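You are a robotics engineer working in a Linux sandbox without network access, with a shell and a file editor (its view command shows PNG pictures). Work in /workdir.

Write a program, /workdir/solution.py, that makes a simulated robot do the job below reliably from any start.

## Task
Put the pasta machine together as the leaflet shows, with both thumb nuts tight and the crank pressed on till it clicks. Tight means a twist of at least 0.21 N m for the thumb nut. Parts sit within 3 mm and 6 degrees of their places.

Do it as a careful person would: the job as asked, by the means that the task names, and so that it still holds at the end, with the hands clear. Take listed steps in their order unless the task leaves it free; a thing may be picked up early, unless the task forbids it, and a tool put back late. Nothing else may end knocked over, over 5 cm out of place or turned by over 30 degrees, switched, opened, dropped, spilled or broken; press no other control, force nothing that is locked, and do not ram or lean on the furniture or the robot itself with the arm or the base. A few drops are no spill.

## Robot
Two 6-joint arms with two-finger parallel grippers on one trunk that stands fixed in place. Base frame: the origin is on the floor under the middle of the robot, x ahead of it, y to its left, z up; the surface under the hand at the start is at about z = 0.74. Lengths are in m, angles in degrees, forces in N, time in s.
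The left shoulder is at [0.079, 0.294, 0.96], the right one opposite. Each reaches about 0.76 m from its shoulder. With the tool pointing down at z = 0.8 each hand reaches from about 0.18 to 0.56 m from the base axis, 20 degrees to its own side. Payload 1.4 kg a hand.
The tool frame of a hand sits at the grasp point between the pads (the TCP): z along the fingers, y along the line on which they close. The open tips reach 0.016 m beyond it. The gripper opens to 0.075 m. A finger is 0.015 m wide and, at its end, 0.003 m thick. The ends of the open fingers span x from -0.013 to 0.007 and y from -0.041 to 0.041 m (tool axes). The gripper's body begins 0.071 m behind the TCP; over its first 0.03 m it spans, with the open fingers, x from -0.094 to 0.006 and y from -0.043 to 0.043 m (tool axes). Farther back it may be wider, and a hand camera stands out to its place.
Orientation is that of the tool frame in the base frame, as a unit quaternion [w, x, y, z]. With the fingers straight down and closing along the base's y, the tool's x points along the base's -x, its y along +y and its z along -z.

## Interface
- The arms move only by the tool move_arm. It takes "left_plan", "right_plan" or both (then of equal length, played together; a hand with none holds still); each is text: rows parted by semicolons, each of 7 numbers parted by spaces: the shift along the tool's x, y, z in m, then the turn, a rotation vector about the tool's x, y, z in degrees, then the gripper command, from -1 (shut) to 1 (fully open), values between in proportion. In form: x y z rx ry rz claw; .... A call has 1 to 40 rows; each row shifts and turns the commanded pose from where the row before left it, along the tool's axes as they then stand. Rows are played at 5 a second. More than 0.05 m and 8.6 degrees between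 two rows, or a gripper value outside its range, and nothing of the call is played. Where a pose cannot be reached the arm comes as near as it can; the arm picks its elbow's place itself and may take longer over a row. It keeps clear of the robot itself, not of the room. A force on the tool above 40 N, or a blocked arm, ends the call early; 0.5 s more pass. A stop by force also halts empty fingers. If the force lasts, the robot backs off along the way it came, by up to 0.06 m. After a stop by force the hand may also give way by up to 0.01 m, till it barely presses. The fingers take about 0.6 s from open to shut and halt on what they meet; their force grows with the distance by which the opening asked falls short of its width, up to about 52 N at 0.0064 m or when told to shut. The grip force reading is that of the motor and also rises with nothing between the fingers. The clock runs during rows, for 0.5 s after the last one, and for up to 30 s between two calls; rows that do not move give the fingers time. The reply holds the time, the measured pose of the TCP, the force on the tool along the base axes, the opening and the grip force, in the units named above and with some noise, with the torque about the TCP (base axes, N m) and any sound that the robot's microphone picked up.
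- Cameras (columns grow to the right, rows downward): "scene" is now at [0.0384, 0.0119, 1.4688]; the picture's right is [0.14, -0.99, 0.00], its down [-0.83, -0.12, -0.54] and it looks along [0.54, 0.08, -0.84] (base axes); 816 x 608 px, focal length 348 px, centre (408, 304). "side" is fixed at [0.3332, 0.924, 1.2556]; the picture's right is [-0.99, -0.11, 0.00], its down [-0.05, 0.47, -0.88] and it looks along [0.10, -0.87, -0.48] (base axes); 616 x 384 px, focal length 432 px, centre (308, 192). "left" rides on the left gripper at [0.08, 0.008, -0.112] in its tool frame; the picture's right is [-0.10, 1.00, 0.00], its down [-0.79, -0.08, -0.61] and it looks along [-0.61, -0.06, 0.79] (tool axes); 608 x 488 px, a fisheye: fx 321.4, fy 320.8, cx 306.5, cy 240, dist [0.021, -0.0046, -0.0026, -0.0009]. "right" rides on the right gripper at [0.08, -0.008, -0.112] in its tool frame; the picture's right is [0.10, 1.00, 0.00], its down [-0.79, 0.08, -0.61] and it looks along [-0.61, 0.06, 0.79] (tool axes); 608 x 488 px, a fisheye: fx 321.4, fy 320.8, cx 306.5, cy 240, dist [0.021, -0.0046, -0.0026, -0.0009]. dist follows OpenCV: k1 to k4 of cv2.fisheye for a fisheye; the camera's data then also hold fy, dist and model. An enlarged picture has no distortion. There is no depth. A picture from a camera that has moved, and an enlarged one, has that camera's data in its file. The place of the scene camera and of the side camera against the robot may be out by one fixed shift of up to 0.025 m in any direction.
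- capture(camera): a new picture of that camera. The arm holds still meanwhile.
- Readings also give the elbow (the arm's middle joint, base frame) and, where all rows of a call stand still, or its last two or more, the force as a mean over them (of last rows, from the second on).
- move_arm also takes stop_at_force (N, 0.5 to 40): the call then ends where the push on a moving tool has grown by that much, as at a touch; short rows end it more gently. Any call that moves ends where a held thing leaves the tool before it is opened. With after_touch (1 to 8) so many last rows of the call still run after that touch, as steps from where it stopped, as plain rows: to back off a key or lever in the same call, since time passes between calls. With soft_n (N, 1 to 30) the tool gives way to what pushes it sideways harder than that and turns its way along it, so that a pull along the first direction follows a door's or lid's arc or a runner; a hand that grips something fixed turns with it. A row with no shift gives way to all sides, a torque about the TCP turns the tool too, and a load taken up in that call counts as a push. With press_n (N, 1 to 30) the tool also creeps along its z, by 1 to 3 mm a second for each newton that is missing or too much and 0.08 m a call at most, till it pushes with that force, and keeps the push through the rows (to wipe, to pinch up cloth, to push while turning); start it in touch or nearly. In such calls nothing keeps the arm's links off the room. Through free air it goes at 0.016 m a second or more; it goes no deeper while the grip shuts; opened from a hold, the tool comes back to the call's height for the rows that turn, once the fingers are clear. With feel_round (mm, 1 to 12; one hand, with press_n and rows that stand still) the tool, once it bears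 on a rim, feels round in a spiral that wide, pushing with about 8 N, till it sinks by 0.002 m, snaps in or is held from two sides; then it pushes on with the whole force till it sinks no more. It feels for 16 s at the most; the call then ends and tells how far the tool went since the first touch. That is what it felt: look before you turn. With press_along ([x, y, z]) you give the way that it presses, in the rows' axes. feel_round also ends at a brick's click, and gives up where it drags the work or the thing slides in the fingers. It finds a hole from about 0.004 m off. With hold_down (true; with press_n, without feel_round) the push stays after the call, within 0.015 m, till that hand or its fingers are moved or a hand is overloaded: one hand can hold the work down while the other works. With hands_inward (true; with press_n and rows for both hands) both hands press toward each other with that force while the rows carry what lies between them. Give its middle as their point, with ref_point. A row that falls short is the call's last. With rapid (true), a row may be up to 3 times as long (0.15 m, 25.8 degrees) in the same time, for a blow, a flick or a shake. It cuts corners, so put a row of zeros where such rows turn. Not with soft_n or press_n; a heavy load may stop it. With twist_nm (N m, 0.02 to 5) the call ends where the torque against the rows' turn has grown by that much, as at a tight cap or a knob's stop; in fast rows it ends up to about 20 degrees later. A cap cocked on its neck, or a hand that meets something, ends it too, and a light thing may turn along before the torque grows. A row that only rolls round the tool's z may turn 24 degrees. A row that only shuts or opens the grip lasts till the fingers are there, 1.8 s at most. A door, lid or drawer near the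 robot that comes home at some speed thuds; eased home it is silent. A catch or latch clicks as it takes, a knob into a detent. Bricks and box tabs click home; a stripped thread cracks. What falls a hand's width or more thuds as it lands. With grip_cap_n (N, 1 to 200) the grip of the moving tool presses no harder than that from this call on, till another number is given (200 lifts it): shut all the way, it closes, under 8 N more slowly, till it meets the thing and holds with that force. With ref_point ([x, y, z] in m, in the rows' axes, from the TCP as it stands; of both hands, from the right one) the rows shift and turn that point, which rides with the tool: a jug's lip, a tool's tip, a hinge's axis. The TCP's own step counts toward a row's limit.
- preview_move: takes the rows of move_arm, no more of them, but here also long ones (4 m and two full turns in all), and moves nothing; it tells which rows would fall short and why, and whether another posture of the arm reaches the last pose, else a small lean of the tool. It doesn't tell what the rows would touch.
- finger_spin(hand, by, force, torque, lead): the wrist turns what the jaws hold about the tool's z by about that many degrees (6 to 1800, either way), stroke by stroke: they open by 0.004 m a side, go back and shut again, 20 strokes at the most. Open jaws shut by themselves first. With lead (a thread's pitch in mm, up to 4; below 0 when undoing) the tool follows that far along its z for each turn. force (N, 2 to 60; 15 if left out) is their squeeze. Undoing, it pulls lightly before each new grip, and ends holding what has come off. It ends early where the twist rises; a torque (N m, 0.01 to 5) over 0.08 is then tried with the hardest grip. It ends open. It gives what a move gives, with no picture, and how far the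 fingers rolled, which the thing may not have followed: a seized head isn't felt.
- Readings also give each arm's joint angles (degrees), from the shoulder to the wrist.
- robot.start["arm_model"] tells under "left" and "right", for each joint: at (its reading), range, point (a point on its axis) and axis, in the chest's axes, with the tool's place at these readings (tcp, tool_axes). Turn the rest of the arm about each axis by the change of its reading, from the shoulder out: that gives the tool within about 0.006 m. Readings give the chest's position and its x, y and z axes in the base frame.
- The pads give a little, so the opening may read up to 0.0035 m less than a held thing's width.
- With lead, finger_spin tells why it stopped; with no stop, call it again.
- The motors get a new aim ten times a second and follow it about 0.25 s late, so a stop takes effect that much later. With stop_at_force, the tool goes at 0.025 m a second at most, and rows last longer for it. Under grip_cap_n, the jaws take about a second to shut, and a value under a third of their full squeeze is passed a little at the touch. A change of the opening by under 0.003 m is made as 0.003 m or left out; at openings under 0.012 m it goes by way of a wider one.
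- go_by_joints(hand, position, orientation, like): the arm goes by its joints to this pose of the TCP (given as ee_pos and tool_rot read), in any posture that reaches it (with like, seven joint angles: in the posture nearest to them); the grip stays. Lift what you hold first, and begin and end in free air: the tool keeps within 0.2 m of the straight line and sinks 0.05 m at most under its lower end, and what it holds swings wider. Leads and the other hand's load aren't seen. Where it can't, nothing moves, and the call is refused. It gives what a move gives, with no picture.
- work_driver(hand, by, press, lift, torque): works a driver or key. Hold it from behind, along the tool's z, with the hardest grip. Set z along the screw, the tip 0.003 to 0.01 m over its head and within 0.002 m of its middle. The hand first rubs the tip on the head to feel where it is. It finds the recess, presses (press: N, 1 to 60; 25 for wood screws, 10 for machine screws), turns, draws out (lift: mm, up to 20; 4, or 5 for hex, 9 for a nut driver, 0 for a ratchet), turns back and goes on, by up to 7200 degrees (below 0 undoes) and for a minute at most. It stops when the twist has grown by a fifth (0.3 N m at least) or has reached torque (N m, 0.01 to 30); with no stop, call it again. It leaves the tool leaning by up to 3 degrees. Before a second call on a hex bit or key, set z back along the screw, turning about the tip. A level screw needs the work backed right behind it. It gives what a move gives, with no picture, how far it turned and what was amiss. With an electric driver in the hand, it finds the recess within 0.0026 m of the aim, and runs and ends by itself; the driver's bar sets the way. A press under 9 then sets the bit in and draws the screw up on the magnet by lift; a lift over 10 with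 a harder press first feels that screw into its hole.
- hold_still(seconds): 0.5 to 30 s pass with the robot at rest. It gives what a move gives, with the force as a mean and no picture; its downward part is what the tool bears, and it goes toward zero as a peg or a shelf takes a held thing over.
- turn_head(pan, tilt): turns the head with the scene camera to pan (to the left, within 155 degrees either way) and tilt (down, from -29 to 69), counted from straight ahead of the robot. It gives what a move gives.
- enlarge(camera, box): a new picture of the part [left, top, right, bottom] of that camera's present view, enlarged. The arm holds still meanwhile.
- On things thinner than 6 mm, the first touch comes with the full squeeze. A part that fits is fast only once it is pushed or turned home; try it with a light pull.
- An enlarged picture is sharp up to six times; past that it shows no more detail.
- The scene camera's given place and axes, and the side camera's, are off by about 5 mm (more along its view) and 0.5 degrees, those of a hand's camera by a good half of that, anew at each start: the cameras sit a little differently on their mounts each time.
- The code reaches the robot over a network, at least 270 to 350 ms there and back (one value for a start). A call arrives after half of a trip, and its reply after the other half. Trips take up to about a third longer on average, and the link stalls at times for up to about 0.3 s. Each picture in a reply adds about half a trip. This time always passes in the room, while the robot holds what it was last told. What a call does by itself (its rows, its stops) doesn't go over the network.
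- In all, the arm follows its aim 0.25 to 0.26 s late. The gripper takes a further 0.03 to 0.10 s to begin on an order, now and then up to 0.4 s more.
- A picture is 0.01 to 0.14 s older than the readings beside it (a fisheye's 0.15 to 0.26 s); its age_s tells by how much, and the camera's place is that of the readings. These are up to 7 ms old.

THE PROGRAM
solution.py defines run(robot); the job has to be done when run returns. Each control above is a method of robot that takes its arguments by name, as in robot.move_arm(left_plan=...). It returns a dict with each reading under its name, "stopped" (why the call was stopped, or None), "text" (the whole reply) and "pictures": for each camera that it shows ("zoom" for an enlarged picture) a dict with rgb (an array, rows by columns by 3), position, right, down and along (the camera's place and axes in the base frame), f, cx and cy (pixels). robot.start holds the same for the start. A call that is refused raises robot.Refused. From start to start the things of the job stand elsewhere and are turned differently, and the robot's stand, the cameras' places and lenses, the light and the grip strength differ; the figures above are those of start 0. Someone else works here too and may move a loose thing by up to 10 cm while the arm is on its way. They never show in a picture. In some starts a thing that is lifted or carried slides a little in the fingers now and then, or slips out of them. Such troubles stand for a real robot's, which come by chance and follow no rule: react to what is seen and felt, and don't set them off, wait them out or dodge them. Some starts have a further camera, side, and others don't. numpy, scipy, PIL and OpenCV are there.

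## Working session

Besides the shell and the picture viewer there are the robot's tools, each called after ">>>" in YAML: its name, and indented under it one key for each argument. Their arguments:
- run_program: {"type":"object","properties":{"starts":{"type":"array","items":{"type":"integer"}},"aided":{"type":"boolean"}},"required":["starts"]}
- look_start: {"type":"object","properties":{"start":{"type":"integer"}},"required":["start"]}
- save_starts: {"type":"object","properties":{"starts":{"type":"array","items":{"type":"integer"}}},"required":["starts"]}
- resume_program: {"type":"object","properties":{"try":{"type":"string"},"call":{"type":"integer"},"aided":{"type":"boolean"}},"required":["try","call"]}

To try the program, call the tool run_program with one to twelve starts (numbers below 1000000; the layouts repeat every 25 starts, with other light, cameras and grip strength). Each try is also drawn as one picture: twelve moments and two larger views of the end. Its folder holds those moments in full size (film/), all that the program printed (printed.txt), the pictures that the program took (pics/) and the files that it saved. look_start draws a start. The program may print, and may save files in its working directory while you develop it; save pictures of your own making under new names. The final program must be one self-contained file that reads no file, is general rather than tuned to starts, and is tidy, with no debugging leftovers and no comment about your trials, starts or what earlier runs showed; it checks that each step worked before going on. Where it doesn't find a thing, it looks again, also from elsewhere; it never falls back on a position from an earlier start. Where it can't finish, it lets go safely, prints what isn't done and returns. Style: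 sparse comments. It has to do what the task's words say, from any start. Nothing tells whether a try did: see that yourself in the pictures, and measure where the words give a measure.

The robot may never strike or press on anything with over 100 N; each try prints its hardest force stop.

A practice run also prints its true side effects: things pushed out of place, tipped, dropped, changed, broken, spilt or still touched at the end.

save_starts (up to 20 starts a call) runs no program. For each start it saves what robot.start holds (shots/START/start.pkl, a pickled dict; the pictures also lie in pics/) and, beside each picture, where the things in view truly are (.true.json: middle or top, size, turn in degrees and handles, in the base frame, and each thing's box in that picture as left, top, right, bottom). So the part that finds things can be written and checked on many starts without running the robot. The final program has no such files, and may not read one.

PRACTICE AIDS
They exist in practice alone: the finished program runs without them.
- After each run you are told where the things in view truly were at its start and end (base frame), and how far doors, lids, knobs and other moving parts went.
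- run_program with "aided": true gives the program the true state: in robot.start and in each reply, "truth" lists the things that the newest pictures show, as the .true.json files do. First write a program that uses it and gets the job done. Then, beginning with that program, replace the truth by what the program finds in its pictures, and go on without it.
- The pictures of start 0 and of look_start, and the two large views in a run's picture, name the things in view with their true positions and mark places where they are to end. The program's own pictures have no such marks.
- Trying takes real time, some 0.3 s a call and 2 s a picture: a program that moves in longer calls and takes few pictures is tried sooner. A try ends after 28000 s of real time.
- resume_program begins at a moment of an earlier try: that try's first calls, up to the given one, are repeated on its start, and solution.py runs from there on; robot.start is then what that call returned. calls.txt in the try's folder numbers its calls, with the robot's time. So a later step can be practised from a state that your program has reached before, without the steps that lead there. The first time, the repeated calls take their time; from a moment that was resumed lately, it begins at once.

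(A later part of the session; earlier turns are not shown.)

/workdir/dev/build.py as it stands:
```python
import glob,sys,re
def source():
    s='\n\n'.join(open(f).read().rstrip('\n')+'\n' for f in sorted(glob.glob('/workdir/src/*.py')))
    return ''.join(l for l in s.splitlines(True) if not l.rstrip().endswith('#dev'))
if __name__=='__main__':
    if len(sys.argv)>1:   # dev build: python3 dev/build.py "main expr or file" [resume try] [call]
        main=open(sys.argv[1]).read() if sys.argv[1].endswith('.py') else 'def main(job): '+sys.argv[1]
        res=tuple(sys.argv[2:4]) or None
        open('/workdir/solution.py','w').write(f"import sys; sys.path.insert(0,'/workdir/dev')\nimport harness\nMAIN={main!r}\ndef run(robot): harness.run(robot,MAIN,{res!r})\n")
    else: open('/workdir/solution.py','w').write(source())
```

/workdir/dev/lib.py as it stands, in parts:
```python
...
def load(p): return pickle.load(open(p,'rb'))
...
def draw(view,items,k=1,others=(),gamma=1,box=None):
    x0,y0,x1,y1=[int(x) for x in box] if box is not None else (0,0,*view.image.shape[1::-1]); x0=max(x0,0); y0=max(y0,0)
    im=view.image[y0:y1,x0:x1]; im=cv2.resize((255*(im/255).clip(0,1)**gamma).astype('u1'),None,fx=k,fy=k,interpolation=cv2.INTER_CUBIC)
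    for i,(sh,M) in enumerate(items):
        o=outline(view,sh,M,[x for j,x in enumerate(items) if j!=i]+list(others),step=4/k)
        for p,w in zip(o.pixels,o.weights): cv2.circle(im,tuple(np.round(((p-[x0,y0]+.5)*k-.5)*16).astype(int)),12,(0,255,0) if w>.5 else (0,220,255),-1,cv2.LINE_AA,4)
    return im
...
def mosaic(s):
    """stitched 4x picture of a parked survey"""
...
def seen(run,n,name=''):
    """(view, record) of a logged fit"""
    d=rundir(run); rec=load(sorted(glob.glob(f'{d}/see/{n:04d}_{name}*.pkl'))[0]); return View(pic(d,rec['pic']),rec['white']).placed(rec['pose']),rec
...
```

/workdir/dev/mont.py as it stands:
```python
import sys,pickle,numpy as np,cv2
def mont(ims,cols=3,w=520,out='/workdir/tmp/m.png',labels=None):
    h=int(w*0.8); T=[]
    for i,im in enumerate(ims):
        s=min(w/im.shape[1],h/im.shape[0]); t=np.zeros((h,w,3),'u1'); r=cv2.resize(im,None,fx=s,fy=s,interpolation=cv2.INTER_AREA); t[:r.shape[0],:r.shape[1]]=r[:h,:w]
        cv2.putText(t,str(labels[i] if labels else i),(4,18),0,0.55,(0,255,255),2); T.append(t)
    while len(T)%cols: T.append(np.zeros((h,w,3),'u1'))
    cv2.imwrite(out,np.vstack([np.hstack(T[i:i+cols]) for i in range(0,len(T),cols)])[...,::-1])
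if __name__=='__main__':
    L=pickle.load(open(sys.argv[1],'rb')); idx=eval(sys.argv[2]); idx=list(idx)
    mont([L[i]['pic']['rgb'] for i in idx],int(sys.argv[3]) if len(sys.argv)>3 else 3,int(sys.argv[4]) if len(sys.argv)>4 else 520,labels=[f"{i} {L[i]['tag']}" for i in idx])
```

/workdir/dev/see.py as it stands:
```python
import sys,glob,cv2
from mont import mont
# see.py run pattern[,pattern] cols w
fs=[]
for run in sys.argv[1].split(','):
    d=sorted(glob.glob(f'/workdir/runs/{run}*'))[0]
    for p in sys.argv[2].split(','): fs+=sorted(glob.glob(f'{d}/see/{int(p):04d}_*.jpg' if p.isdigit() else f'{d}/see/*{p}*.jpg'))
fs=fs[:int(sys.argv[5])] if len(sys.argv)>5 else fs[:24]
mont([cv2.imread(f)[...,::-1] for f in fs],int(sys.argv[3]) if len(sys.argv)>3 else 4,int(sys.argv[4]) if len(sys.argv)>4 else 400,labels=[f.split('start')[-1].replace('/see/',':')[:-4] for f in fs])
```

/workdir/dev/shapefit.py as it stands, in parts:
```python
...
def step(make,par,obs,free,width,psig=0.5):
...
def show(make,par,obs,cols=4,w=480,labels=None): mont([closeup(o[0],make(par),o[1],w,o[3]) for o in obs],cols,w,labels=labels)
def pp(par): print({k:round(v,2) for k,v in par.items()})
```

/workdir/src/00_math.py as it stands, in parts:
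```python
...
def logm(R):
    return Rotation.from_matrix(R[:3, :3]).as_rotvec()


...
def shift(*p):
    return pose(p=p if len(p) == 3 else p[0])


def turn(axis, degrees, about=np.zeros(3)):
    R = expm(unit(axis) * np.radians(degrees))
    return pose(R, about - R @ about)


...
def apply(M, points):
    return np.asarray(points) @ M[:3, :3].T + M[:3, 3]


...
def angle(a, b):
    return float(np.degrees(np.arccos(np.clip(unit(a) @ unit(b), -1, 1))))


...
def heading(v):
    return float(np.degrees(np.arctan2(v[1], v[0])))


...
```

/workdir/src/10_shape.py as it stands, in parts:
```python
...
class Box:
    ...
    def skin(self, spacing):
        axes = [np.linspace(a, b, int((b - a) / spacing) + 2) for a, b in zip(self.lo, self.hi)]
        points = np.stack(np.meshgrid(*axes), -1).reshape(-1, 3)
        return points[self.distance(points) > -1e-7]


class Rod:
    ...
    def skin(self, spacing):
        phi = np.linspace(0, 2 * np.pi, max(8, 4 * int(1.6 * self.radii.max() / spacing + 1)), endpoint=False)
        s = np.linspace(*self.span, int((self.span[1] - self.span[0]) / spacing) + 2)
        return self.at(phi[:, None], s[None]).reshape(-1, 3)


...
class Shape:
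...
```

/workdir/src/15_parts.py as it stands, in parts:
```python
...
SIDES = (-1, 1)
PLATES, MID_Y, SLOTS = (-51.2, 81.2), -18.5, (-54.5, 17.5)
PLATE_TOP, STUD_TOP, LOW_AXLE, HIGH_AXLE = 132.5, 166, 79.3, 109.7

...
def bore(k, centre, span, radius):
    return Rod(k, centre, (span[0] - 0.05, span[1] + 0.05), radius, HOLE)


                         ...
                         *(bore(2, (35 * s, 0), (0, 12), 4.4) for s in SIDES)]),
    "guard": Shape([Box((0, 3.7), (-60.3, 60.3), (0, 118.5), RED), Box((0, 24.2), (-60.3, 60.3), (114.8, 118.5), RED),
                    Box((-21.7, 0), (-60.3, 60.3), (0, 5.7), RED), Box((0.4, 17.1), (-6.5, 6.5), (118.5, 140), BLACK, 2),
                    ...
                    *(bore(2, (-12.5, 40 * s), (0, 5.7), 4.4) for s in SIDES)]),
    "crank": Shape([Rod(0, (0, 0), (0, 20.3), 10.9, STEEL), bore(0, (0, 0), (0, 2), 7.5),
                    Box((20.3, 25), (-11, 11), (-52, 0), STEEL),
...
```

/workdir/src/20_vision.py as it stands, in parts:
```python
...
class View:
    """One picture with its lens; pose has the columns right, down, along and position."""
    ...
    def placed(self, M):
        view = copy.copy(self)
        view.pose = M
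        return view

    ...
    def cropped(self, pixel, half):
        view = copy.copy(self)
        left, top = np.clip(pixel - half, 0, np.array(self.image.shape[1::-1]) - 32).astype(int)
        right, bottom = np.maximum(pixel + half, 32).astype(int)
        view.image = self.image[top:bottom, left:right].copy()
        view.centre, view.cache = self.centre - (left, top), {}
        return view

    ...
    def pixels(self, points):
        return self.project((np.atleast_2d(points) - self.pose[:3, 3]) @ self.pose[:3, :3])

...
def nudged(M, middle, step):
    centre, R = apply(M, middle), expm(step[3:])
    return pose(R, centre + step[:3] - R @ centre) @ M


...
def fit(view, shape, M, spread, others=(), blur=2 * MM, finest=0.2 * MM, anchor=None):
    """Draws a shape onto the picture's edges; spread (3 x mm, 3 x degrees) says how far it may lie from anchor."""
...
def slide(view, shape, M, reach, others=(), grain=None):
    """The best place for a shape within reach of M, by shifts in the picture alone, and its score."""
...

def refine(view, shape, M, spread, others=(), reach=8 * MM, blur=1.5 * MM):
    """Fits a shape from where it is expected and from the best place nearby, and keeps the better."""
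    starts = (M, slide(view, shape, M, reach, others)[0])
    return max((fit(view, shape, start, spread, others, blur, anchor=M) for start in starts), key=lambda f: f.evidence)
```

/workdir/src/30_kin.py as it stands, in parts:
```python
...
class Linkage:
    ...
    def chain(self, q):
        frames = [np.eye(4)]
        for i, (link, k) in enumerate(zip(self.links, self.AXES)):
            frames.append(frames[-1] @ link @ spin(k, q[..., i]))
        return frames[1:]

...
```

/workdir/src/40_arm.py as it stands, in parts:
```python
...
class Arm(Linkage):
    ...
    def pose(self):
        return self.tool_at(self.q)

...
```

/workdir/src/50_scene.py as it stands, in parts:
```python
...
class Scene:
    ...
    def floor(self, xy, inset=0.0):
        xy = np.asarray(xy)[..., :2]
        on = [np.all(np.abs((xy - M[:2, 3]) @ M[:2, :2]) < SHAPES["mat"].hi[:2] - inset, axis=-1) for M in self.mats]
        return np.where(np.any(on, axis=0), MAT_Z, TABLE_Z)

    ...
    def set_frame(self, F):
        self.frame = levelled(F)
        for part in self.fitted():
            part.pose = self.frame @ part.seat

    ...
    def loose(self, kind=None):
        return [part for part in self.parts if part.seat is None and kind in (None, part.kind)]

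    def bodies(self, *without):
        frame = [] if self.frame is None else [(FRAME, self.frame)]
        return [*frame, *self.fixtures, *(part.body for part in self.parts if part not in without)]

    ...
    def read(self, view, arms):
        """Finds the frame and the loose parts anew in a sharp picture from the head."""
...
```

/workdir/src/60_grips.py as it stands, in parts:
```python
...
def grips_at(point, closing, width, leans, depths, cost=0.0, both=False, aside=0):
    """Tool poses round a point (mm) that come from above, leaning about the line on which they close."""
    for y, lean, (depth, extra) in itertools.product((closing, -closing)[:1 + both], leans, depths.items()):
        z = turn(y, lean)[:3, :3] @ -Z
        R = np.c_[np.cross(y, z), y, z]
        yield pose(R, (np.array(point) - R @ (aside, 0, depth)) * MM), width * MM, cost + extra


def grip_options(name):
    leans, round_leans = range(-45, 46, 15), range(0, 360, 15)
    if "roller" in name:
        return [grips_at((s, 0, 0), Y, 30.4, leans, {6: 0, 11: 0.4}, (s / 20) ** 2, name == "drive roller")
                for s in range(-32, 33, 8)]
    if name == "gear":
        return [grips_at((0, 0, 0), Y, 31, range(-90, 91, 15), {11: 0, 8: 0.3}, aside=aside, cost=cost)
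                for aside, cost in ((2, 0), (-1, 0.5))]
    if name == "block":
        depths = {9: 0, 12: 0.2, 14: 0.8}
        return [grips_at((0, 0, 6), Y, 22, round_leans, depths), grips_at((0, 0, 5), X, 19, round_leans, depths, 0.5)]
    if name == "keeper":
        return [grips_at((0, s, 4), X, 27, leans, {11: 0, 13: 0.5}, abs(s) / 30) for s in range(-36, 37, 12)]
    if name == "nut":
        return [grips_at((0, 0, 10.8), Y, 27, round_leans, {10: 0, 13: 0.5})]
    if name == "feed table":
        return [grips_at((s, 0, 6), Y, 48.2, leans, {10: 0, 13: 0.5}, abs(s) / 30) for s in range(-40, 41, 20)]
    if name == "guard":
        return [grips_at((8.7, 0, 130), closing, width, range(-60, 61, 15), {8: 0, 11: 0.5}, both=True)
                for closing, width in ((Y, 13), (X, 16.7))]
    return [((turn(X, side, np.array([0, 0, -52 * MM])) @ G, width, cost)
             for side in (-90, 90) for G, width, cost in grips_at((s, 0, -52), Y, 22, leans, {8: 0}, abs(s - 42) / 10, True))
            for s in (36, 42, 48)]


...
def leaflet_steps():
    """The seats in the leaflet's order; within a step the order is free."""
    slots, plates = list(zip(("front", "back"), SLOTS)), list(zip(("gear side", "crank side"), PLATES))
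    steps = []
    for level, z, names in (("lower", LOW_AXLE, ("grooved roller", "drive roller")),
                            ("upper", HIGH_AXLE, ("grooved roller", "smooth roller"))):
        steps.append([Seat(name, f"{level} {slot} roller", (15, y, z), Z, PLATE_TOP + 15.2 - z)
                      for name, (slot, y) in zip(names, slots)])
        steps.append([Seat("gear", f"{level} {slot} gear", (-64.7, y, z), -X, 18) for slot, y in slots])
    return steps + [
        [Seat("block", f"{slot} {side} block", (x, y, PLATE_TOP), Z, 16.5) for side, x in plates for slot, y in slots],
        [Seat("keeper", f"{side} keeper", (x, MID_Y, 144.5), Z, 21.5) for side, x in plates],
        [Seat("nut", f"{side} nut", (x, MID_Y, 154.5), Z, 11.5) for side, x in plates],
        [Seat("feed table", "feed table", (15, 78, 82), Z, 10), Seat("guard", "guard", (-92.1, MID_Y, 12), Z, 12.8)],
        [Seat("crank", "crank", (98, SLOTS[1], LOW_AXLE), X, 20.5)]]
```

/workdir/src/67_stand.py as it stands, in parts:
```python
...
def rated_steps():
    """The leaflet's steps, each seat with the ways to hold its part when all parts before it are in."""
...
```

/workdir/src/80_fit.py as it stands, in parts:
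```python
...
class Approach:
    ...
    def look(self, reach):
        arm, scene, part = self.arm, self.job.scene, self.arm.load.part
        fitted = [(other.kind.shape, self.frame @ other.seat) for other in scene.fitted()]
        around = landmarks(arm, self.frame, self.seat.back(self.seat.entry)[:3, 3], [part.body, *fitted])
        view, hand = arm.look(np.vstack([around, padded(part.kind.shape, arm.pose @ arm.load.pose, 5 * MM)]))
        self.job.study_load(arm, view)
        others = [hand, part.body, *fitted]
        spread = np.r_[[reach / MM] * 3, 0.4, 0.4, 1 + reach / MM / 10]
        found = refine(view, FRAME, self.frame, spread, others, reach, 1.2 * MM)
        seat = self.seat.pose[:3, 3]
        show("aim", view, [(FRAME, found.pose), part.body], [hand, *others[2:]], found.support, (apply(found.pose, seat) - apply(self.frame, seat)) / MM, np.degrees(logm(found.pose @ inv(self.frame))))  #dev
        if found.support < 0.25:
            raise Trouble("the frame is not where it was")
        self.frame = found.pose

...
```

View /workdir/tmp/m.png

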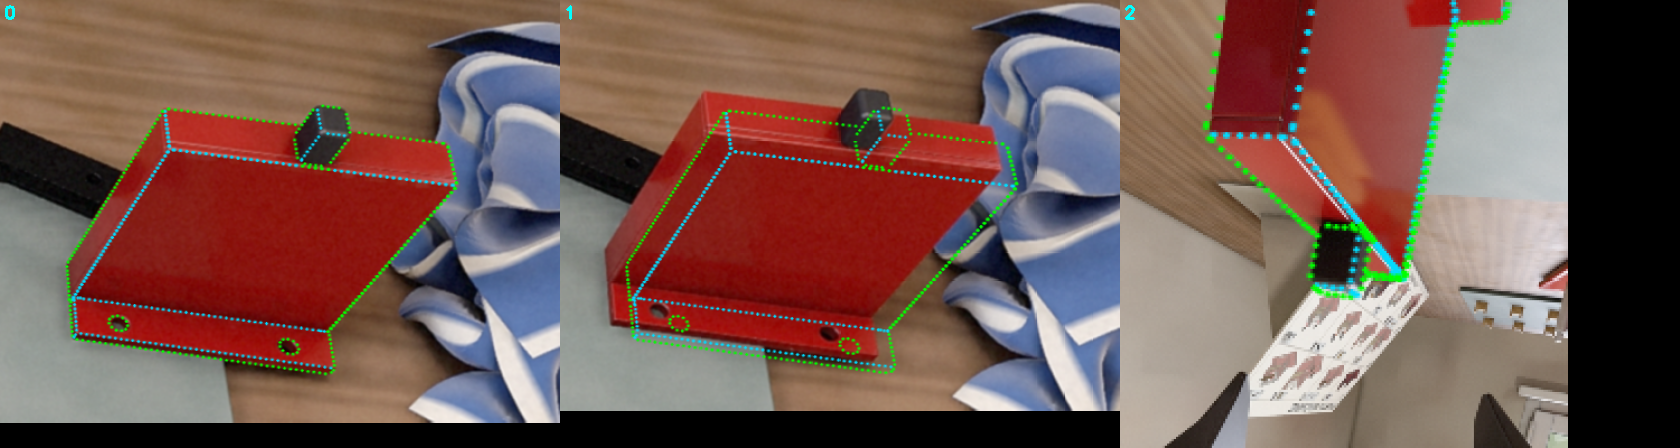

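```bash
cd /workdir/dev; cat shapefit.py fitparts.py; python3 -c "
from lib import *
for n in range(25):
  try: sc=load(f'../data/scene{n}.pkl')
  except: continue
  o=[]
  for k in('guard','crank','nut','keeper'):
    for p in sc.loose(KINDS[k]):
      sk=apply(p.pose,p.kind.shape.skin()); o.append(f'{k} {(sk[:,2]-sc.floor(sk)).min()*1e3:.0f} t{angle(p.pose[:3,2],Z):.0f} m{p.merit:.2f}')
  print(n,' | '.join(o))
"
```

```text
"""joint fit of shape parameters and poses; obs = [view, M, spread, others, anchor]"""
from lib import *
from scipy.spatial import cKDTree
def step(make,par,obs,free,width,psig=0.5):
    sh=make(par); shs=[make({**par,k:par[k]+0.003}) for k in free]; nf=len(free)
    H=np.eye(nf)/psig**2; g=np.zeros(nf); blocks=[]; sup=[]
    for v,M,spread,others,anchor in obs:
        scale=v.scale(apply(M,sh.middle)); w_=max(width*MM,0.9/scale,sh.roughness); lv=max(0,int(np.log2(w_*scale/1.2))); v=v.halved(lv); s_=w_*scale/2**lv
        o=outline(v,sh,M,others,step=3)
        if len(o.points)<8: blocks.append(None); sup.append(0); continue
        eye=apply(inv(M),v.pose[:3,3]); sp=np.clip(3/v.scale(apply(M,sh.middle)),sh.size/70,sh.size/12)
        raw=sh.edges(eye,sp)[0]; idx=cKDTree(raw).query(o.points)[1]; Js=[]
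        for s2 in shs:
            r2=s2.edges(eye,sp)[0]; p2=r2[idx] if len(r2)==len(raw) else o.points
            Js.append(np.clip(((v.pixels(apply(M,p2))-o.pixels)*o.normals).sum(1)/0.003,-40,40))
        A=np.array([((v.pixels(apply(nudged(M,sh.middle,e*1e-5),o.points))-o.pixels)*o.normals).sum(1)/1e-5 for e in np.eye(6)]).T
        off,w=edge_candidates(v,o,int(3*s_)+2); r=w*np.exp(-off**2/2/s_**2); S=r.sum(1); R=(r*off).sum(1)/(S+1e-9); W=S/(S+0.15)/s_**2*0.3*o.weights; B=np.array(Js).T.reshape(len(S),nf)
        sup.append(round(float(np.average(r.max(1),weights=o.weights)),2)); pr=np.diag((np.array(spread)*([MM]*3+[np.pi/180]*3))**-2.)
        away=np.r_[apply(M,sh.middle)-apply(anchor,sh.middle),logm(M@inv(anchor))]
        Hi=np.linalg.inv(A.T@(A*W[:,None])+pr); Hab=A.T@(B*W[:,None]); ga=A.T@(W*R)-pr@away
        H+=B.T@(B*W[:,None])-Hab.T@Hi@Hab; g+=B.T@(W*R)-Hab.T@Hi@ga; blocks.append((Hi,Hab,ga))
    d=np.linalg.solve(H,g) if nf else np.zeros(0)
    for k,x in zip(free,d): par[k]=float(par[k]+1.3*x)
    for o,b in zip(obs,blocks):
        if b: o[1]=nudged(o[1],sh.middle,1.3*b[0]@(b[2]-b[1]@d))
    return sup
def show(make,par,obs,cols=4,w=480,labels=None): mont([closeup(o[0],make(par),o[1],w,o[3]) for o in obs],cols,w,labels=labels)
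def pp(par): print({k:round(v,2) for k,v in par.items()})
from models import *
cams=load('data/cams.pkl'); OBS={k:[] for k in P}; VIEWS={}
def small(v,M,sh,pad=40):
    c=v.pixels(apply(M,sh.corners)); lo=np.maximum(c.min(0)-pad,0).astype(int)//8*8; hi=(c.max(0)+pad).astype(int)
    w=copy.copy(v); w.image=v.image[lo[1]:hi[1],lo[0]:hi[0]].copy(); w.centre=v.centre-lo; w.cache={}; return w
names={'bearing block':'block','keeper bar':'keeper','feed table':'feed','smooth roller':'roller','grooved roller':'grooved','drive roller':'drive','gear':'gear'}
for s,cam in cams.items():
    v=View(mosaic(s)[1]).placed(cam)
    for t in truth(s):
        k=names.get(t['name'])
        if not k: continue
        sh=globals()[k](P[k]); c=shift(t['centre'])
        if k in('roller','grooved','drive','gear'): Rs=[turn(Z,t['yaw']-90)]
        elif t['tilt']<3: Rs=[turn(Z,t['yaw'])]
        elif k=='block' and t['tilt']>80: Rs=[turn(Z,y)@turn(Y,90)@turn(Z,r) for y in range(0,360,10) for r in(0,90)]
        else: continue
        w=small(v,c@Rs[0]@shift(-sh.middle),sh)
        if min(w.image.shape[:2])<40: continue
        M,sc=max((slide(w,sh,c@R@shift(-sh.middle),.006) for R in Rs),key=lambda x:x[1]); A=pose(M,c[:3,3]-M[:3,:3]@sh.middle)
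        OBS[k].append([w,M,(5,5,.7,.7,.7,5),(),A]); w.s=s
for k,free in(('block',None),('keeper',None),('feed',None),('roller',['b','r','l0','l1','j']),('grooved',None),('drive',None),('gear',None)):
    obs=OBS[k]; par=P[k]; mk=globals()[k]
    for w in(1.5,1,.7): sup=step(mk,par,obs,[],w)
    obs=OBS[k]=[o for o,s in zip(obs,sup) if s>np.median(sup)*.85][-40:]
    for w in(1.5,1.2,1,1,.7,.7,.5,.5,.3,.3,.3): sup=step(mk,par,obs,list(par),w)
    print(k,len(obs),np.percentile(sup,[0,50,100])); pp(par)
pickle.dump({k:[(o[0].s,o[1]) for o in v] for k,v in OBS.items()},open('data/partposes.pkl','wb'))
mont([closeup(o[0],globals()[k](P[k]),o[1],480) for k in('block','keeper','feed','drive','gear','grooved') for o in OBS[k][-2:]],4,480)
0 guard 18 t0 m0.54 | crank 1 t90 m0.44 | nut -0 t1 m0.60 | nut -1 t12 m0.50 | keeper 2 t1 m0.62 | keeper -1 t2 m0.61
1 guard 14 t0 m0.61 | crank 1 t90 m0.38 | nut -0 t1 m0.47 | nut -1 t88 m0.32 | keeper 1 t1 m0.75 | keeper -1 t1 m0.69
2 guard 14 t0 m0.51 | crank 1 t91 m0.38 | nut -0 t0 m0.63 | nut -0 t0 m0.52 | keeper 0 t1 m0.82 | keeper -1 t1 m0.80
3 guard 16 t90 m0.46 | crank 2 t90 m0.41 | nut -0 t1 m0.53 | nut -0 t1 m0.50 | keeper -1 t1 m0.80 | keeper 1 t1 m0.77
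5 guard 14 t0 m0.46 | crank 1 t90 m0.27 | nut 0 t1 m0.43 | nut -2 t10 m0.39 | keeper -1 t3 m0.70 | keeper -2 t3 m0.70
6 guard 15 t0 m0.49 | crank -1 t89 m0.35 | nut -0 t1 m0.55 | nut 0 t0 m0.54 | keeper 3 t1 m0.62 | keeper -6 t6 m0.51
7 guard -10 t97 m0.26 | crank -0 t89 m0.38 | nut -0 t1 m0.54 | nut 0 t1 m0.49 | keeper -1 t1 m0.79 | keeper 0 t2 m0.72
8 guard 14 t0 m0.38 | crank 1 t90 m0.28 | nut -0 t1 m0.41 | nut -6 t7 m0.37 | keeper -1 t1 m0.83 | keeper -0 t1 m0.76
9 guard 17 t0 m0.45 | crank 0 t91 m0.41 | nut -0 t1 m0.47 | nut -0 t84 m0.28 | keeper -0 t1 m0.81 | keeper 1 t1 m0.63
10 guard 14 t0 m0.39 | crank 1 t89 m0.30 | nut -0 t2 m0.44 | nut 1 t1 m0.20 | keeper 2 t1 m0.65 | keeper -0 t1 m0.62
11 guard 15 t0 m0.53 | crank -1 t89 m0.38 | nut 0 t0 m0.61 | nut -4 t3 m0.43 | keeper -1 t1 m0.64 | keeper -1 t1 m0.61
12 guard 16 t0 m0.54 | crank -1 t89 m0.29 | nut 0 t1 m0.59 | nut 0 t0 m0.53 | keeper 1 t2 m0.85 | keeper 2 t2 m0.81
13 guard 16 t0 m0.58 | crank 2 t90 m0.41 | nut -1 t1 m0.46 | nut 0 t0 m0.41 | keeper 2 t1 m0.75 | keeper 2 t12 m0.69
14 guard 16 t0 m0.64 | crank 0 t90 m0.40 | nut -0 t1 m0.56 | nut 0 t1 m0.55 | keeper -1 t1 m0.80 | keeper 1 t4 m0.42
15 guard 18 t0 m0.54 | crank 1 t90 m0.23 | nut -2 t87 m0.29 | nut -0 t85 m0.28 | keeper -0 t1 m0.81 | keeper -6 t18 m0.43
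16 guard 17 t0 m0.58 | crank 1 t90 m0.29 | nut 0 t1 m0.51 | nut 0 t2 m0.48 | keeper 1 t0 m0.72 | keeper 0 t1 m0.68
17 guard 16 t0 m0.63 | crank 1 t90 m0.34 | nut 0 t1 m0.50 | nut -0 t1 m0.41 | keeper -0 t2 m0.83 | keeper -0 t1 m0.64
18 guard 16 t90 m0.44 | crank 1 t90 m0.33 | nut 1 t1 m0.45 | nut -4 t8 m0.41 | keeper -7 t13 m0.74 | keeper -1 t0 m0.66
19 guard 15 t0 m0.62 | crank 1 t89 m0.47 | nut 0 t1 m0.64 | nut -1 t96 m0.59 | keeper -0 t1 m0.71 | keeper -7 t9 m0.47
20 guard 18 t0 m0.65 | crank -1 t89 m0.36 | nut -0 t1 m0.47 | nut -0 t94 m0.37 | keeper 0 t1 m0.79 | keeper -0 t2 m0.61
21 guard 18 t0 m0.45 | crank 1 t90 m0.28 | nut -0 t1 m0.41 | nut 0 t92 m0.37 | keeper -2 t1 m0.84 | keeper -2 t1 m0.78
22 guard 16 t0 m0.47 | crank 1 t90 m0.34 | nut 0 t1 m0.60 | nut 0 t1 m0.50 | keeper -0 t0 m0.78 | keeper -8 t10 m0.59
24 guard 15 t0 m0.52 | crank 1 t90 m0.47 | nut 0 t1 m0.66 | nut 0 t1 m0.53 | keeper 2 t1 m0.65 | keeper -0 t1 m0.61
```

```bash
cd /workdir/dev; cat > fit_guard.py <<'E'
from shapefit import *
def guard(p):
    t,w,H,d=p['t'],p['w'],p['H'],p['d']
    return Shape([Box((0,t),(-w,w),(0,H),RED,.5),Box((0,d),(-w,w),(H-t,H),RED,.5),Box((-p['f'],0),(-w,w),(0,p['ft']),RED,.5),Box((p['k0'],p['k1']),(-p['kw'],p['kw']),(H,p['kh']),BLACK,2),
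      *(Box((0,d),((w-t)*s,w*s),(0,H),RED,.5) for s in SIDES),*(bore(2,(-p['hx'],p['hy']*s),(0,p['ft']),p['hr']) for s in SIDES)])
par={k:v*1.024 for k,v in dict(t=3.7,w=60.3,H=118.5,d=24.2,f=21.7,ft=5.7,k0=.4,k1=17.1,kw=6.5,kh=140,hx=12.5,hy=40,hr=4.4).items()}
obs=[]
for n in (0,1,2,3,5,6,9,11,12,13,14,16,17,18,19,20,21,22,24):
    sc=load(f'../data/scene{n}.pkl'); g=sc.loose(KINDS['guard'])[0]; v=View(mosaic(n)[1],sc.white).placed(sc.eye); sh=guard(par)
    px=v.pixels(g.middle)[0]; v=v.cropped(px,260); R=pose(g.pose)
    eye=sc.eye[:3,3]; M=shift((g.middle-eye)*.024)@g.pose; M=shift(apply(M,g.kind.shape.middle)-apply(M,sh.middle))@M
    M[2,3]+=MAT_Z-apply(M,sh.skin())[:,2].min()
    obs.append([v,M,(9,9,.1,1,1,5),sc.bodies(g),M.copy()])
v,rec=seen('023',432); M=rec['items'][0][1]; obs.append([v,M,(9,9,1,.5,.5,5),rec['others'],shift(0,0,MAT_Z-M[2,3])@M])
for w in(2,1.5,1): sup=step(guard,par,obs,[],w)
for w in(1.5,1.2,1,1,.7,.7,.5,.5,.3,.3,.3): sup=step(guard,par,obs,list(par),w)
print(sup); pp(par); print([round((apply(o[1],guard(par).skin())[:,2].min()-MAT_Z)*1e3,1) for o in obs]); print(apply(obs[-1][1],guard(par).middle),apply(obs[0][1],guard(par).middle))
show(guard,par,[obs[i] for i in(0,1,3,9,13,-1)],3,600)
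E
rm -f ../tmp/m.png; python3 fit_guard.py
```

```text
[0.63, 0.71, 0.71, 0.31, 0.73, 0.66, 0.66, 0.69, 0.76, 0.79, 0.75, 0.77, 0.83, 0.27, 0.77, 0.82, 0.68, 0.74, 0.63, 0.53]
{'t': 3.77, 'w': 61.89, 'H': 121.07, 'd': 24.67, 'f': 22.36, 'ft': 5.44, 'k0': 0.47, 'k1': 17.43, 'kw': 6.71, 'kh': 143.23, 'hx': 13.32, 'hy': 40.07, 'hr': 4.27}
[np.float64(0.1), np.float64(-0.0), np.float64(-0.0), np.float64(-0.4), np.float64(-0.1), np.float64(0.0), np.float64(0.0), np.float64(-0.1), np.float64(0.0), np.float64(-0.1), np.float64(0.0), np.float64(-0.0), np.float64(0.0), np.float64(-1.9), np.float64(-0.1), np.float64(-0.0), np.float64(0.0), np.float64(0.0), np.float64(0.1), np.float64(-5.3)]
[ 0.5943 -0.3712  0.8155] [ 0.5987 -0.368   0.8209]
```

View /workdir/tmp/m.png

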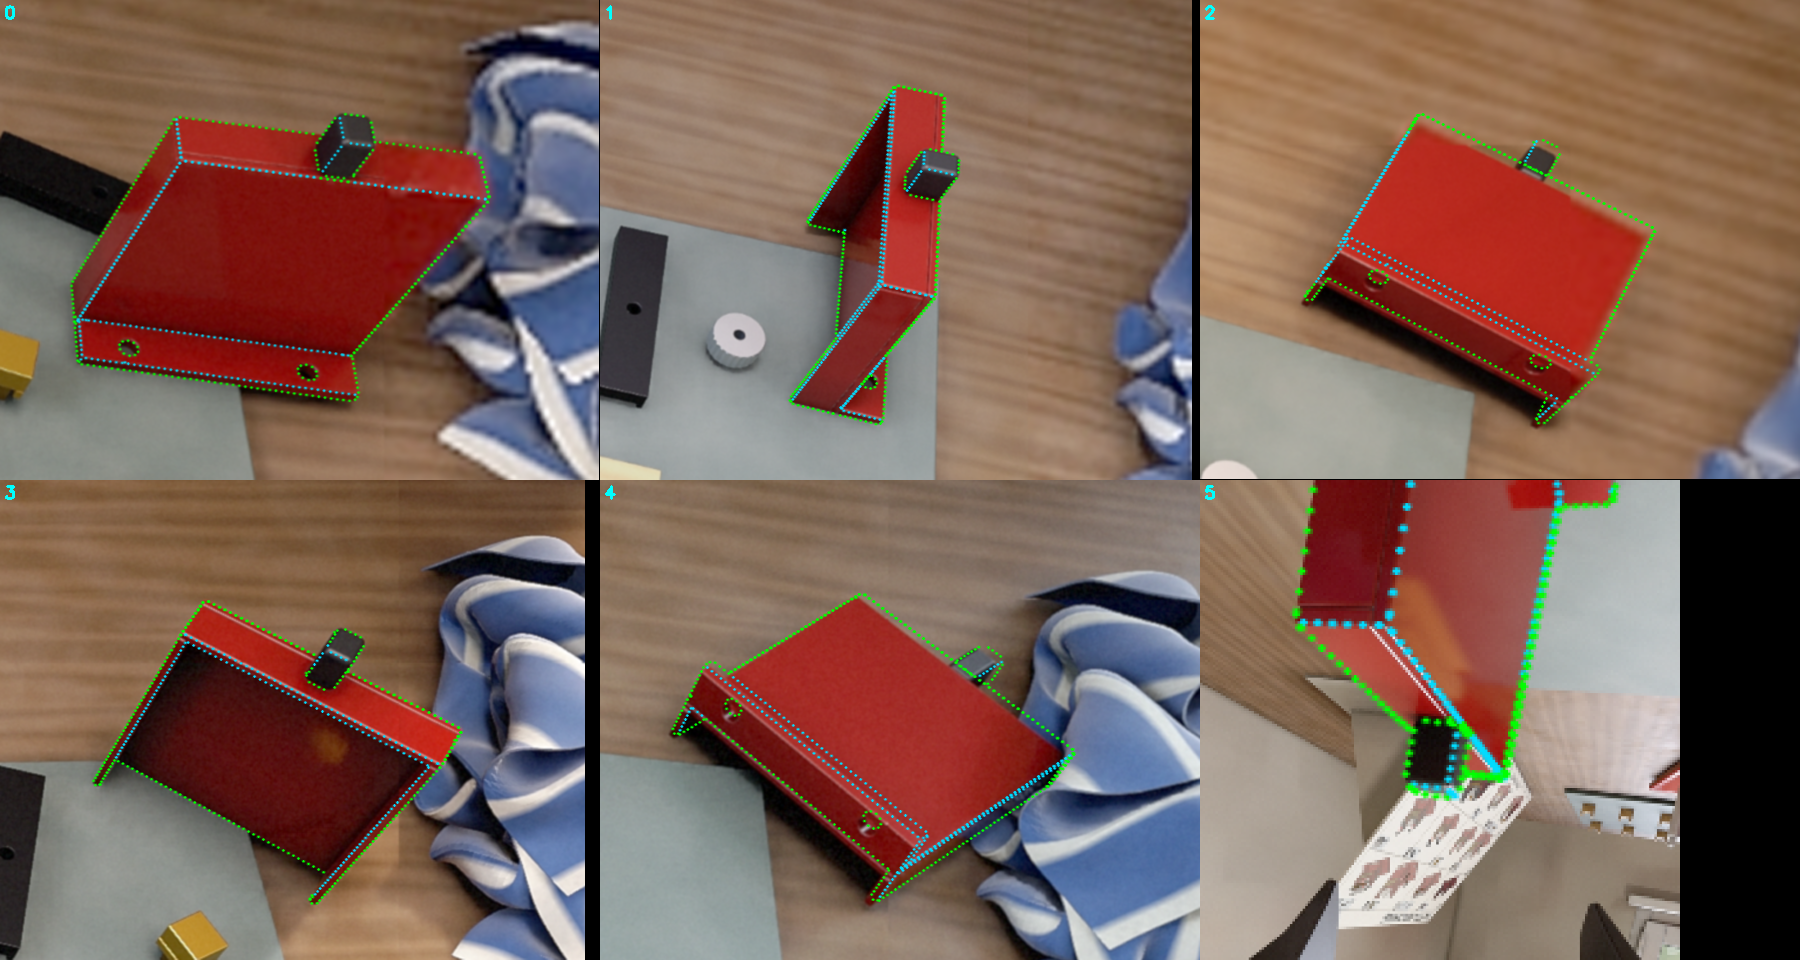

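```bash
cd /workdir; python3 - <<'E'
p='src/15_parts.py'; s=open(p).read()
old=s[s.index('    "guard": Shape('):s.index('    "crank": Shape(')]
new='''    "guard": Shape([Box((0, 3.8), (-61.9, 61.9), (0, 121), RED), Box((0, 24.7), (-61.9, 61.9), (117.2, 121), RED),
                    Box((-22.4, 0), (-61.9, 61.9), (0, 5.5), RED), Box((0.5, 17.4), (-6.7, 6.7), (121, 143.2), BLACK, 2),
                    *(Box((0, 24.7), (58.1 * s, 61.9 * s), (0, 121), RED) for s in SIDES),
                    *(bore(2, (-13.3, 40 * s), (0, 5.5), 4.4) for s in SIDES)]),
'''
s=s.replace(old,new).replace("132.5, 166, 79.3, 109.7","132.5, 166, 79.8, 110.4")
open(p,'w').write(s)
p='src/60_grips.py'; s=open(p).read()
s=s.replace("(x, y, PLATE_TOP), Z, 16.5)","(x, y, 134), Z, 15)").replace("(x, MID_Y, 144.5), Z, 21.5)","(x, MID_Y, 146), Z, 20)").replace("(x, MID_Y, 154.5), Z, 11.5)","(x, MID_Y, 156), Z, 10)").replace("(-92.1, MID_Y, 12)","(-91.3, MID_Y, 12)")
s=s.replace("grips_at((8.7, 0, 130)","grips_at((9, 0, 133)").replace("((Y, 13), (X, 16.7))","((Y, 13.4), (X, 17))")
open(p,'w').write(s)
p='src/80_fit.py'; s=open(p).read()
s=s.replace("spread = np.r_[[reach / MM] * 3, 0.4, 0.4, 1 + reach / MM / 10]","spread = (15, 15, 1, 0.3, 0.3, 2.5) if reach > 5 * MM else (0.5, 0.5, 0.3, 0.1, 0.1, 0.3)")
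open(p,'w').write(s)
E
cat >> dev/lib.py <<'E'
def refresh(job):
    """re-make the steps of a pickled job after the sources changed"""
    new=rated_steps()
    for a,b in zip(itertools.chain(*job.steps),itertools.chain(*new)):
        b.part=a.part
        if a.part is not None: a.part.seat=pose(a.part.seat,b.pose[:3,3])
    job.steps=new; job.scene.set_frame(job.scene.frame)
E
python3 dev/build.py "refresh(job); job.survey(); job.fit_steps(6)" 023_start0 428
```

```text
(no output)
```

>>> resume_program:
  try: "023_start0"
  call: 428

```text
start 0: the program ran to its end; ended at 817 s after 46 calls; force stops 0; side effects: none; picture: runs/024_start0/film.png
truly, at the start (base frame, m): pasta machine frame middle [0.523, 0.063, 0.823], turned -84.0 degrees; drive roller middle [0.452, 0.382, 0.769], turned 1.0 degrees; smooth roller middle [0.514, 0.39, 0.769], turned 1.0 degrees; grooved roller middle [0.576, 0.391, 0.769], turned 1.0 degrees; grooved roller middle [0.638, 0.392, 0.769], turned 1.0 degrees; gear middle [0.372, 0.493, 0.764], turned 1.0 degrees; gear middle [0.373, 0.441, 0.764], turned 1.0 degrees; gear middle [0.374, 0.389, 0.764], turned 1.0 degrees; gear middle [0.375, 0.337, 0.764], turned 1.0 degrees; bearing block middle [0.562, -0.267, 0.763], turned -104.0 degrees; bearing block middle [0.412, -0.158, 0.763], turned 140.0 degrees; bearing block middle [0.34, -0.199, 0.763], turned 123.0 degrees; bearing block middle [0.35, -0.097, 0.754], turned 16.0 degrees; keeper bar middle [0.611, -0.121, 0.756], turned -117.0 degrees; keeper bar middle [0.674, -0.321, 0.756], turned 156.0 degrees; feed table middle [0.482, -0.18, 0.763], turned -90.0 degrees
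truly, at the end (base frame, m): pasta machine frame middle [0.429, 0.077, 0.823], turned -106.0 degrees; drive roller middle [0.44, 0.051, 0.82], turned -16.0 degrees; smooth roller middle [0.441, 0.057, 0.851], turned 164.0 degrees; grooved roller middle [0.372, 0.077, 0.82], turned -16.0 degrees; grooved roller middle [0.372, 0.077, 0.851], turned -16.0 degrees; gear middle [0.463, 0.134, 0.85], turned -16.0 degrees; gear middle [0.394, 0.154, 0.85], turned -16.0 degrees; gear middle [0.463, 0.134, 0.82], turned -16.0 degrees; gear middle [0.394, 0.153, 0.82], turned -16.0 degrees; bearing block middle [0.46, 0.122, 0.872], turned -106.0 degrees; bearing block middle [0.355, 0.014, 0.872], turned 74.0 degrees; bearing block middle [0.424, -0.005, 0.872], turned 74.0 degrees; bearing block middle [0.391, 0.141, 0.872], turned -106.0 degrees; keeper bar middle [0.39, 0.005, 0.889], turned -106.0 degrees; keeper bar middle [0.604, -0.07, 0.747], turned 89.0 degrees; feed table middle [0.482, -0.18, 0.763], turned -90.0 degrees
rc/90_job.py", line 85, in fit_steps
    self.advance([seat for seat in step if seat.part is None])
    ~~~~~~~~~~~~^^^^^^^^^^^^^^^^^^^^^^^^^^^^^^^^^^^^^^^^^^^^^^
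  File "/workdir/src/90_job.py", line 53, in advance
    return self.carry(part, start, leg, seat, goal)
           ~~~~~~~~~~^^^^^^^^^^^^^^^^^^^^^^^^^^^^^^
  File "/workdir/src/90_job.py", line 32, in carry
    self.take(arm, part, leg.hold[1], start.tools[start.best(leg.hold)])
    ~~~~~~~~~^^^^^^^^^^^^^^^^^^^^^^^^^^^^^^^^^^^^^^^^^^^^^^^^^^^^^^^^^^^
  File "/workdir/src/75_hands.py", line 48, in take
    raise Trouble(f"the {part.kind.name} lies otherwise than planned for")
lib.Trouble: the keeper lies otherwise than planned for
```

```bash
cd /workdir; cat runs/024*/log.txt | cut -c1-200
```

```text
436 SURVEY [425.04 79.15] -105.72 guar0.63 feed0.81 keep0.46 cran0.39 nut0.53 nut0.49
436 aside guard 17.87 (1 0)
438 SEE spot guard 0.60 0.62 [0.08 -3.04 -7.14] 0.81
443 at grip [-0.43 -0.16 0.13] [0.16 0.32 0.23 -0.45 -0.18 0.21]
444 gripped 13.40 13.40 [-0.44 -0.16 0.14]
446 lifted 13.40 [0.00 -0.22 0.25 -1.31 -0.00 0.25] [2.70 -1.10 -2.70]
446 MARK taken t=763 real=53 cpu=13
448 SEE held guard 0.44 [2.47 -0.42 4.17] [1.25 0.51 1.18]
452 laid [1.44 0.91 2.10] [0.13 1.44 -2.29]
454 MARK aside t=775 real=64 cpu=13
454 plan gear side keeper [0.67 -0.32 0.76] 26.67 (1 57) True
457 SEE spot keeper 0.54 0.49 [-4.07 -0.83 -4.13] 8.20
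459 at grip [-0.81 -0.48 0.62] [-0.06 0.47 0.01 -0.18 0.12 -0.06]
460 gripped 25.80 27.00 [-2.87 -1.65 0.80]
462 lifted 25.80 [-0.07 -0.07 -0.63 -0.10 0.41 -0.10] [-0.60 0.50 -1.00]
462 MARK taken t=788 real=73 cpu=13
464 SEE held keeper 0.22 [-1.12 -0.35 1.63] [-0.61 1.70 0.32]
468 laid [-2.48 2.67 0.74] [2.27 2.67 1.24]
470 MARK gear side keeper t=800 real=83 cpu=14
470 plan gear side keeper [0.58 -0.07 0.75] 6.94 (0 57) False
474 SEE spot keeper 0.25 0.27 [16.80 1.91 2.66] 4.36
474 Traceback (most recent call last):
  File "/workdir/dev/harness.py", line 48, in run
    try: g['main'](job)
         ~~~~~~~~~^^^^^
  File "<string>", line 1, in main
  File "/workdir/src/90_job.py", line 85, in fit_steps
    self.advance([seat for seat in step if seat.part is None])
    ~~~~~~~~~~~~^^^^^^^^^^^^^^^^^^^^^^^^^^^^^^^^^^^^^^^^^^^^^^
  File "/workdir/src/90_job.py", line 53, in advance
    return self.carry(part, start, leg, seat, goal)
           ~~~~~~~~~~^^^^^^^^^^^^^^^^^^^^^^^^^^^^^^
  File "/workdir/src/90_job.py", line 32, in carry
    self.take(arm, part, leg.hold[1], start.tools[start.best(leg.hold)])
    ~~~~~~~~~^^^^^^^^^^^^^^^^^^^^^^^^^^^^^^^^^^^^^^^^^^^^^^^^^^^^^^^^^^^
  File "/workdir/src/75_hands.py", line 48, in take
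    raise Trouble(f"the {part.kind.name} lies otherwise than planned for")
lib.Trouble: the keeper lies otherwise than planned for

474 MARK end t=816 real=94 cpu=15
474 mem 269
```

```bash
cd /workdir; rm -f tmp/m.png; python3 dev/see.py 024 438,448,457,464,474 5 380
```

```text
(no output)
```

View /workdir/tmp/m.png

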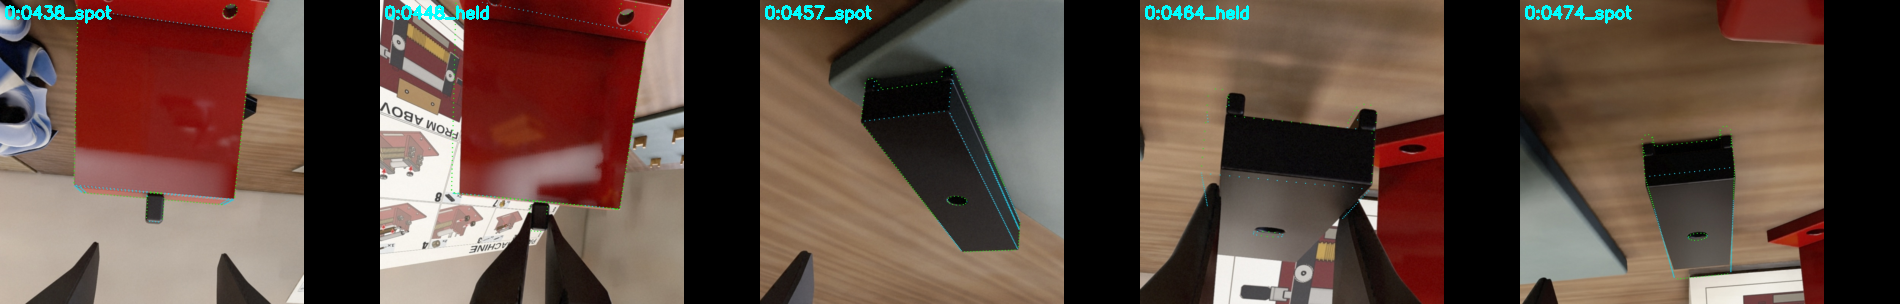

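```bash
cd /workdir; python3 - <<'E'
p='src/20_vision.py'; s=open(p).read()
old=s[s.index('def refine('):]
new='''def refine(view, shape, M, spread, others=(), reach=8 * MM, blur=1.5 * MM, enough=0.0):
    """Fits a shape from where it is expected and from nearby; until the support is enough, from more starts."""
    starts = (M, slide(view, shape, M, reach, others)[0])
    fits = [fit(view, shape, start, spread, others, blur, anchor=M) for start in starts]
    random, scale = np.random.default_rng(1), np.array(spread) * ([MM] * 3 + [np.pi / 180] * 3)
    while len(fits) < 40 and max(fits, key=lambda f: f.evidence).support < enough:
        best = max(fits, key=lambda f: f.evidence).pose
        start = nudged((M, best)[len(fits) % 2], shape.middle, scale * random.normal(size=6))
        fits.append(fit(view, shape, slide(view, shape, start, reach, others)[0], spread, others, 2 * blur, anchor=M))
    return max(fits, key=lambda f: f.evidence)
'''
open(p,'w').write(s.replace(old,new))
E
cd dev; cat > t_refine.py <<'E'
from lib import *
ims=[]
for n,name,spread,reach in((448,'held',(3,1.5,3,3,6,3),6*MM),(464,'held',(4,1,4,3,6,3),6*MM),(474,'spot',(12,12,2,6,6,8),18*MM),(457,'spot',(12,12,2,6,6,8),18*MM)):
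    v,rec=seen('024',n,name); sh,M=rec['items'][0]; t=time.time()
    f=refine(v,sh,M,spread,rec['others'],reach,MM,.5)
    print(n,round(f.support,2),round(time.time()-t,1),(apply(f.pose,sh.middle)-apply(M,sh.middle))/MM,np.degrees(logm(f.pose@inv(M))))
    ims.append(draw(v,[(sh,f.pose)],1,rec['others'],.7))
mont(ims,4,480)
E
rm -f ../tmp/m.png; python3 t_refine.py
```

```text
448 0.63 0.1 [-2.8984  2.395   5.6642] [-1.2695  0.049  -0.7166]
464 0.46 1.0 [-6.0422  1.1076 10.4496] [ 1.0286 -1.2246  1.3506]
474 0.31 1.6 [-4.2557  0.0518 -0.7436] [0.3262 3.2157 0.0938]
457 0.5 0.1 [ 0.4774  0.4403 -0.3777] [ 0.0775 -0.3097  0.1294]
```

View /workdir/tmp/m.png

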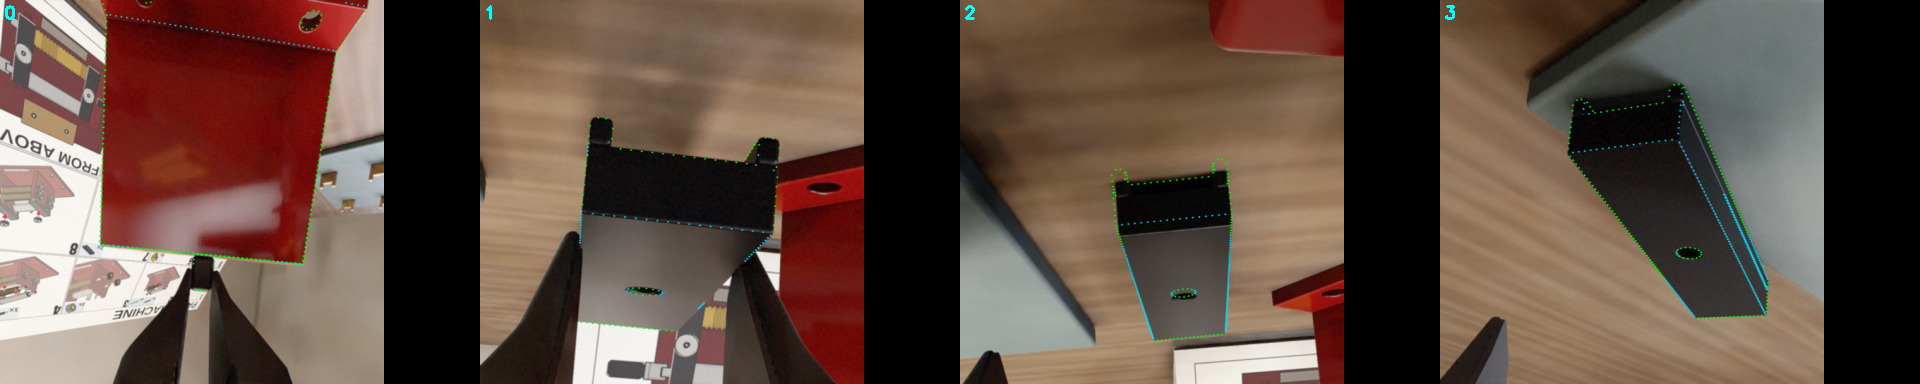

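```bash
cd /workdir/dev; cat > t_refine.py <<'E'
from lib import *
ims=[]
v,rec=seen('024',474,'spot'); sh,M=rec['items'][0]; print(apply(M,sh.middle),heading(M[:3,0]),angle(M[:3,2],Z))
N=shift(.600,-.068,.747)@turn(Z,89)@shift(-sh.middle)
ims.append(draw(v,[(sh,N)],1,rec['others'],.7))
for dz in(0,.004,.008,-.004):
    M2=shift(0,0,dz)@N; f=refine(v,sh,M2,(12,12,2,6,6,8),rec['others'],18*MM,1.5*MM,.5)
    print(round(f.support,2),f.evidence,apply(f.pose,sh.middle),heading(f.pose[:3,0]),angle(f.pose[:3,2],Z))
    ims.append(draw(v,[(sh,f.pose)],1.5,rec['others'],.6))
mont(ims[:3],3,640)
E
rm -f ../tmp/m.png; python3 t_refine.py
```

```text
[ 0.5979 -0.0676  0.7497] 89.01591568112102 4.254798985281955
0.31 0.6345705298298482 [ 0.5942 -0.0675  0.7488] 89.09584490688422 1.1485323090179815
0.32 0.774838077128222 [ 0.5997 -0.0672  0.7506] 89.59312692025472 2.7265322979091313
0.31 0.6349221557140714 [ 0.5936 -0.0675  0.749 ] 89.11743193525616 1.0600717418553132
0.31 0.646066546246557 [ 0.5957 -0.0675  0.7482] 88.99032825744814 1.3107132950996978
```

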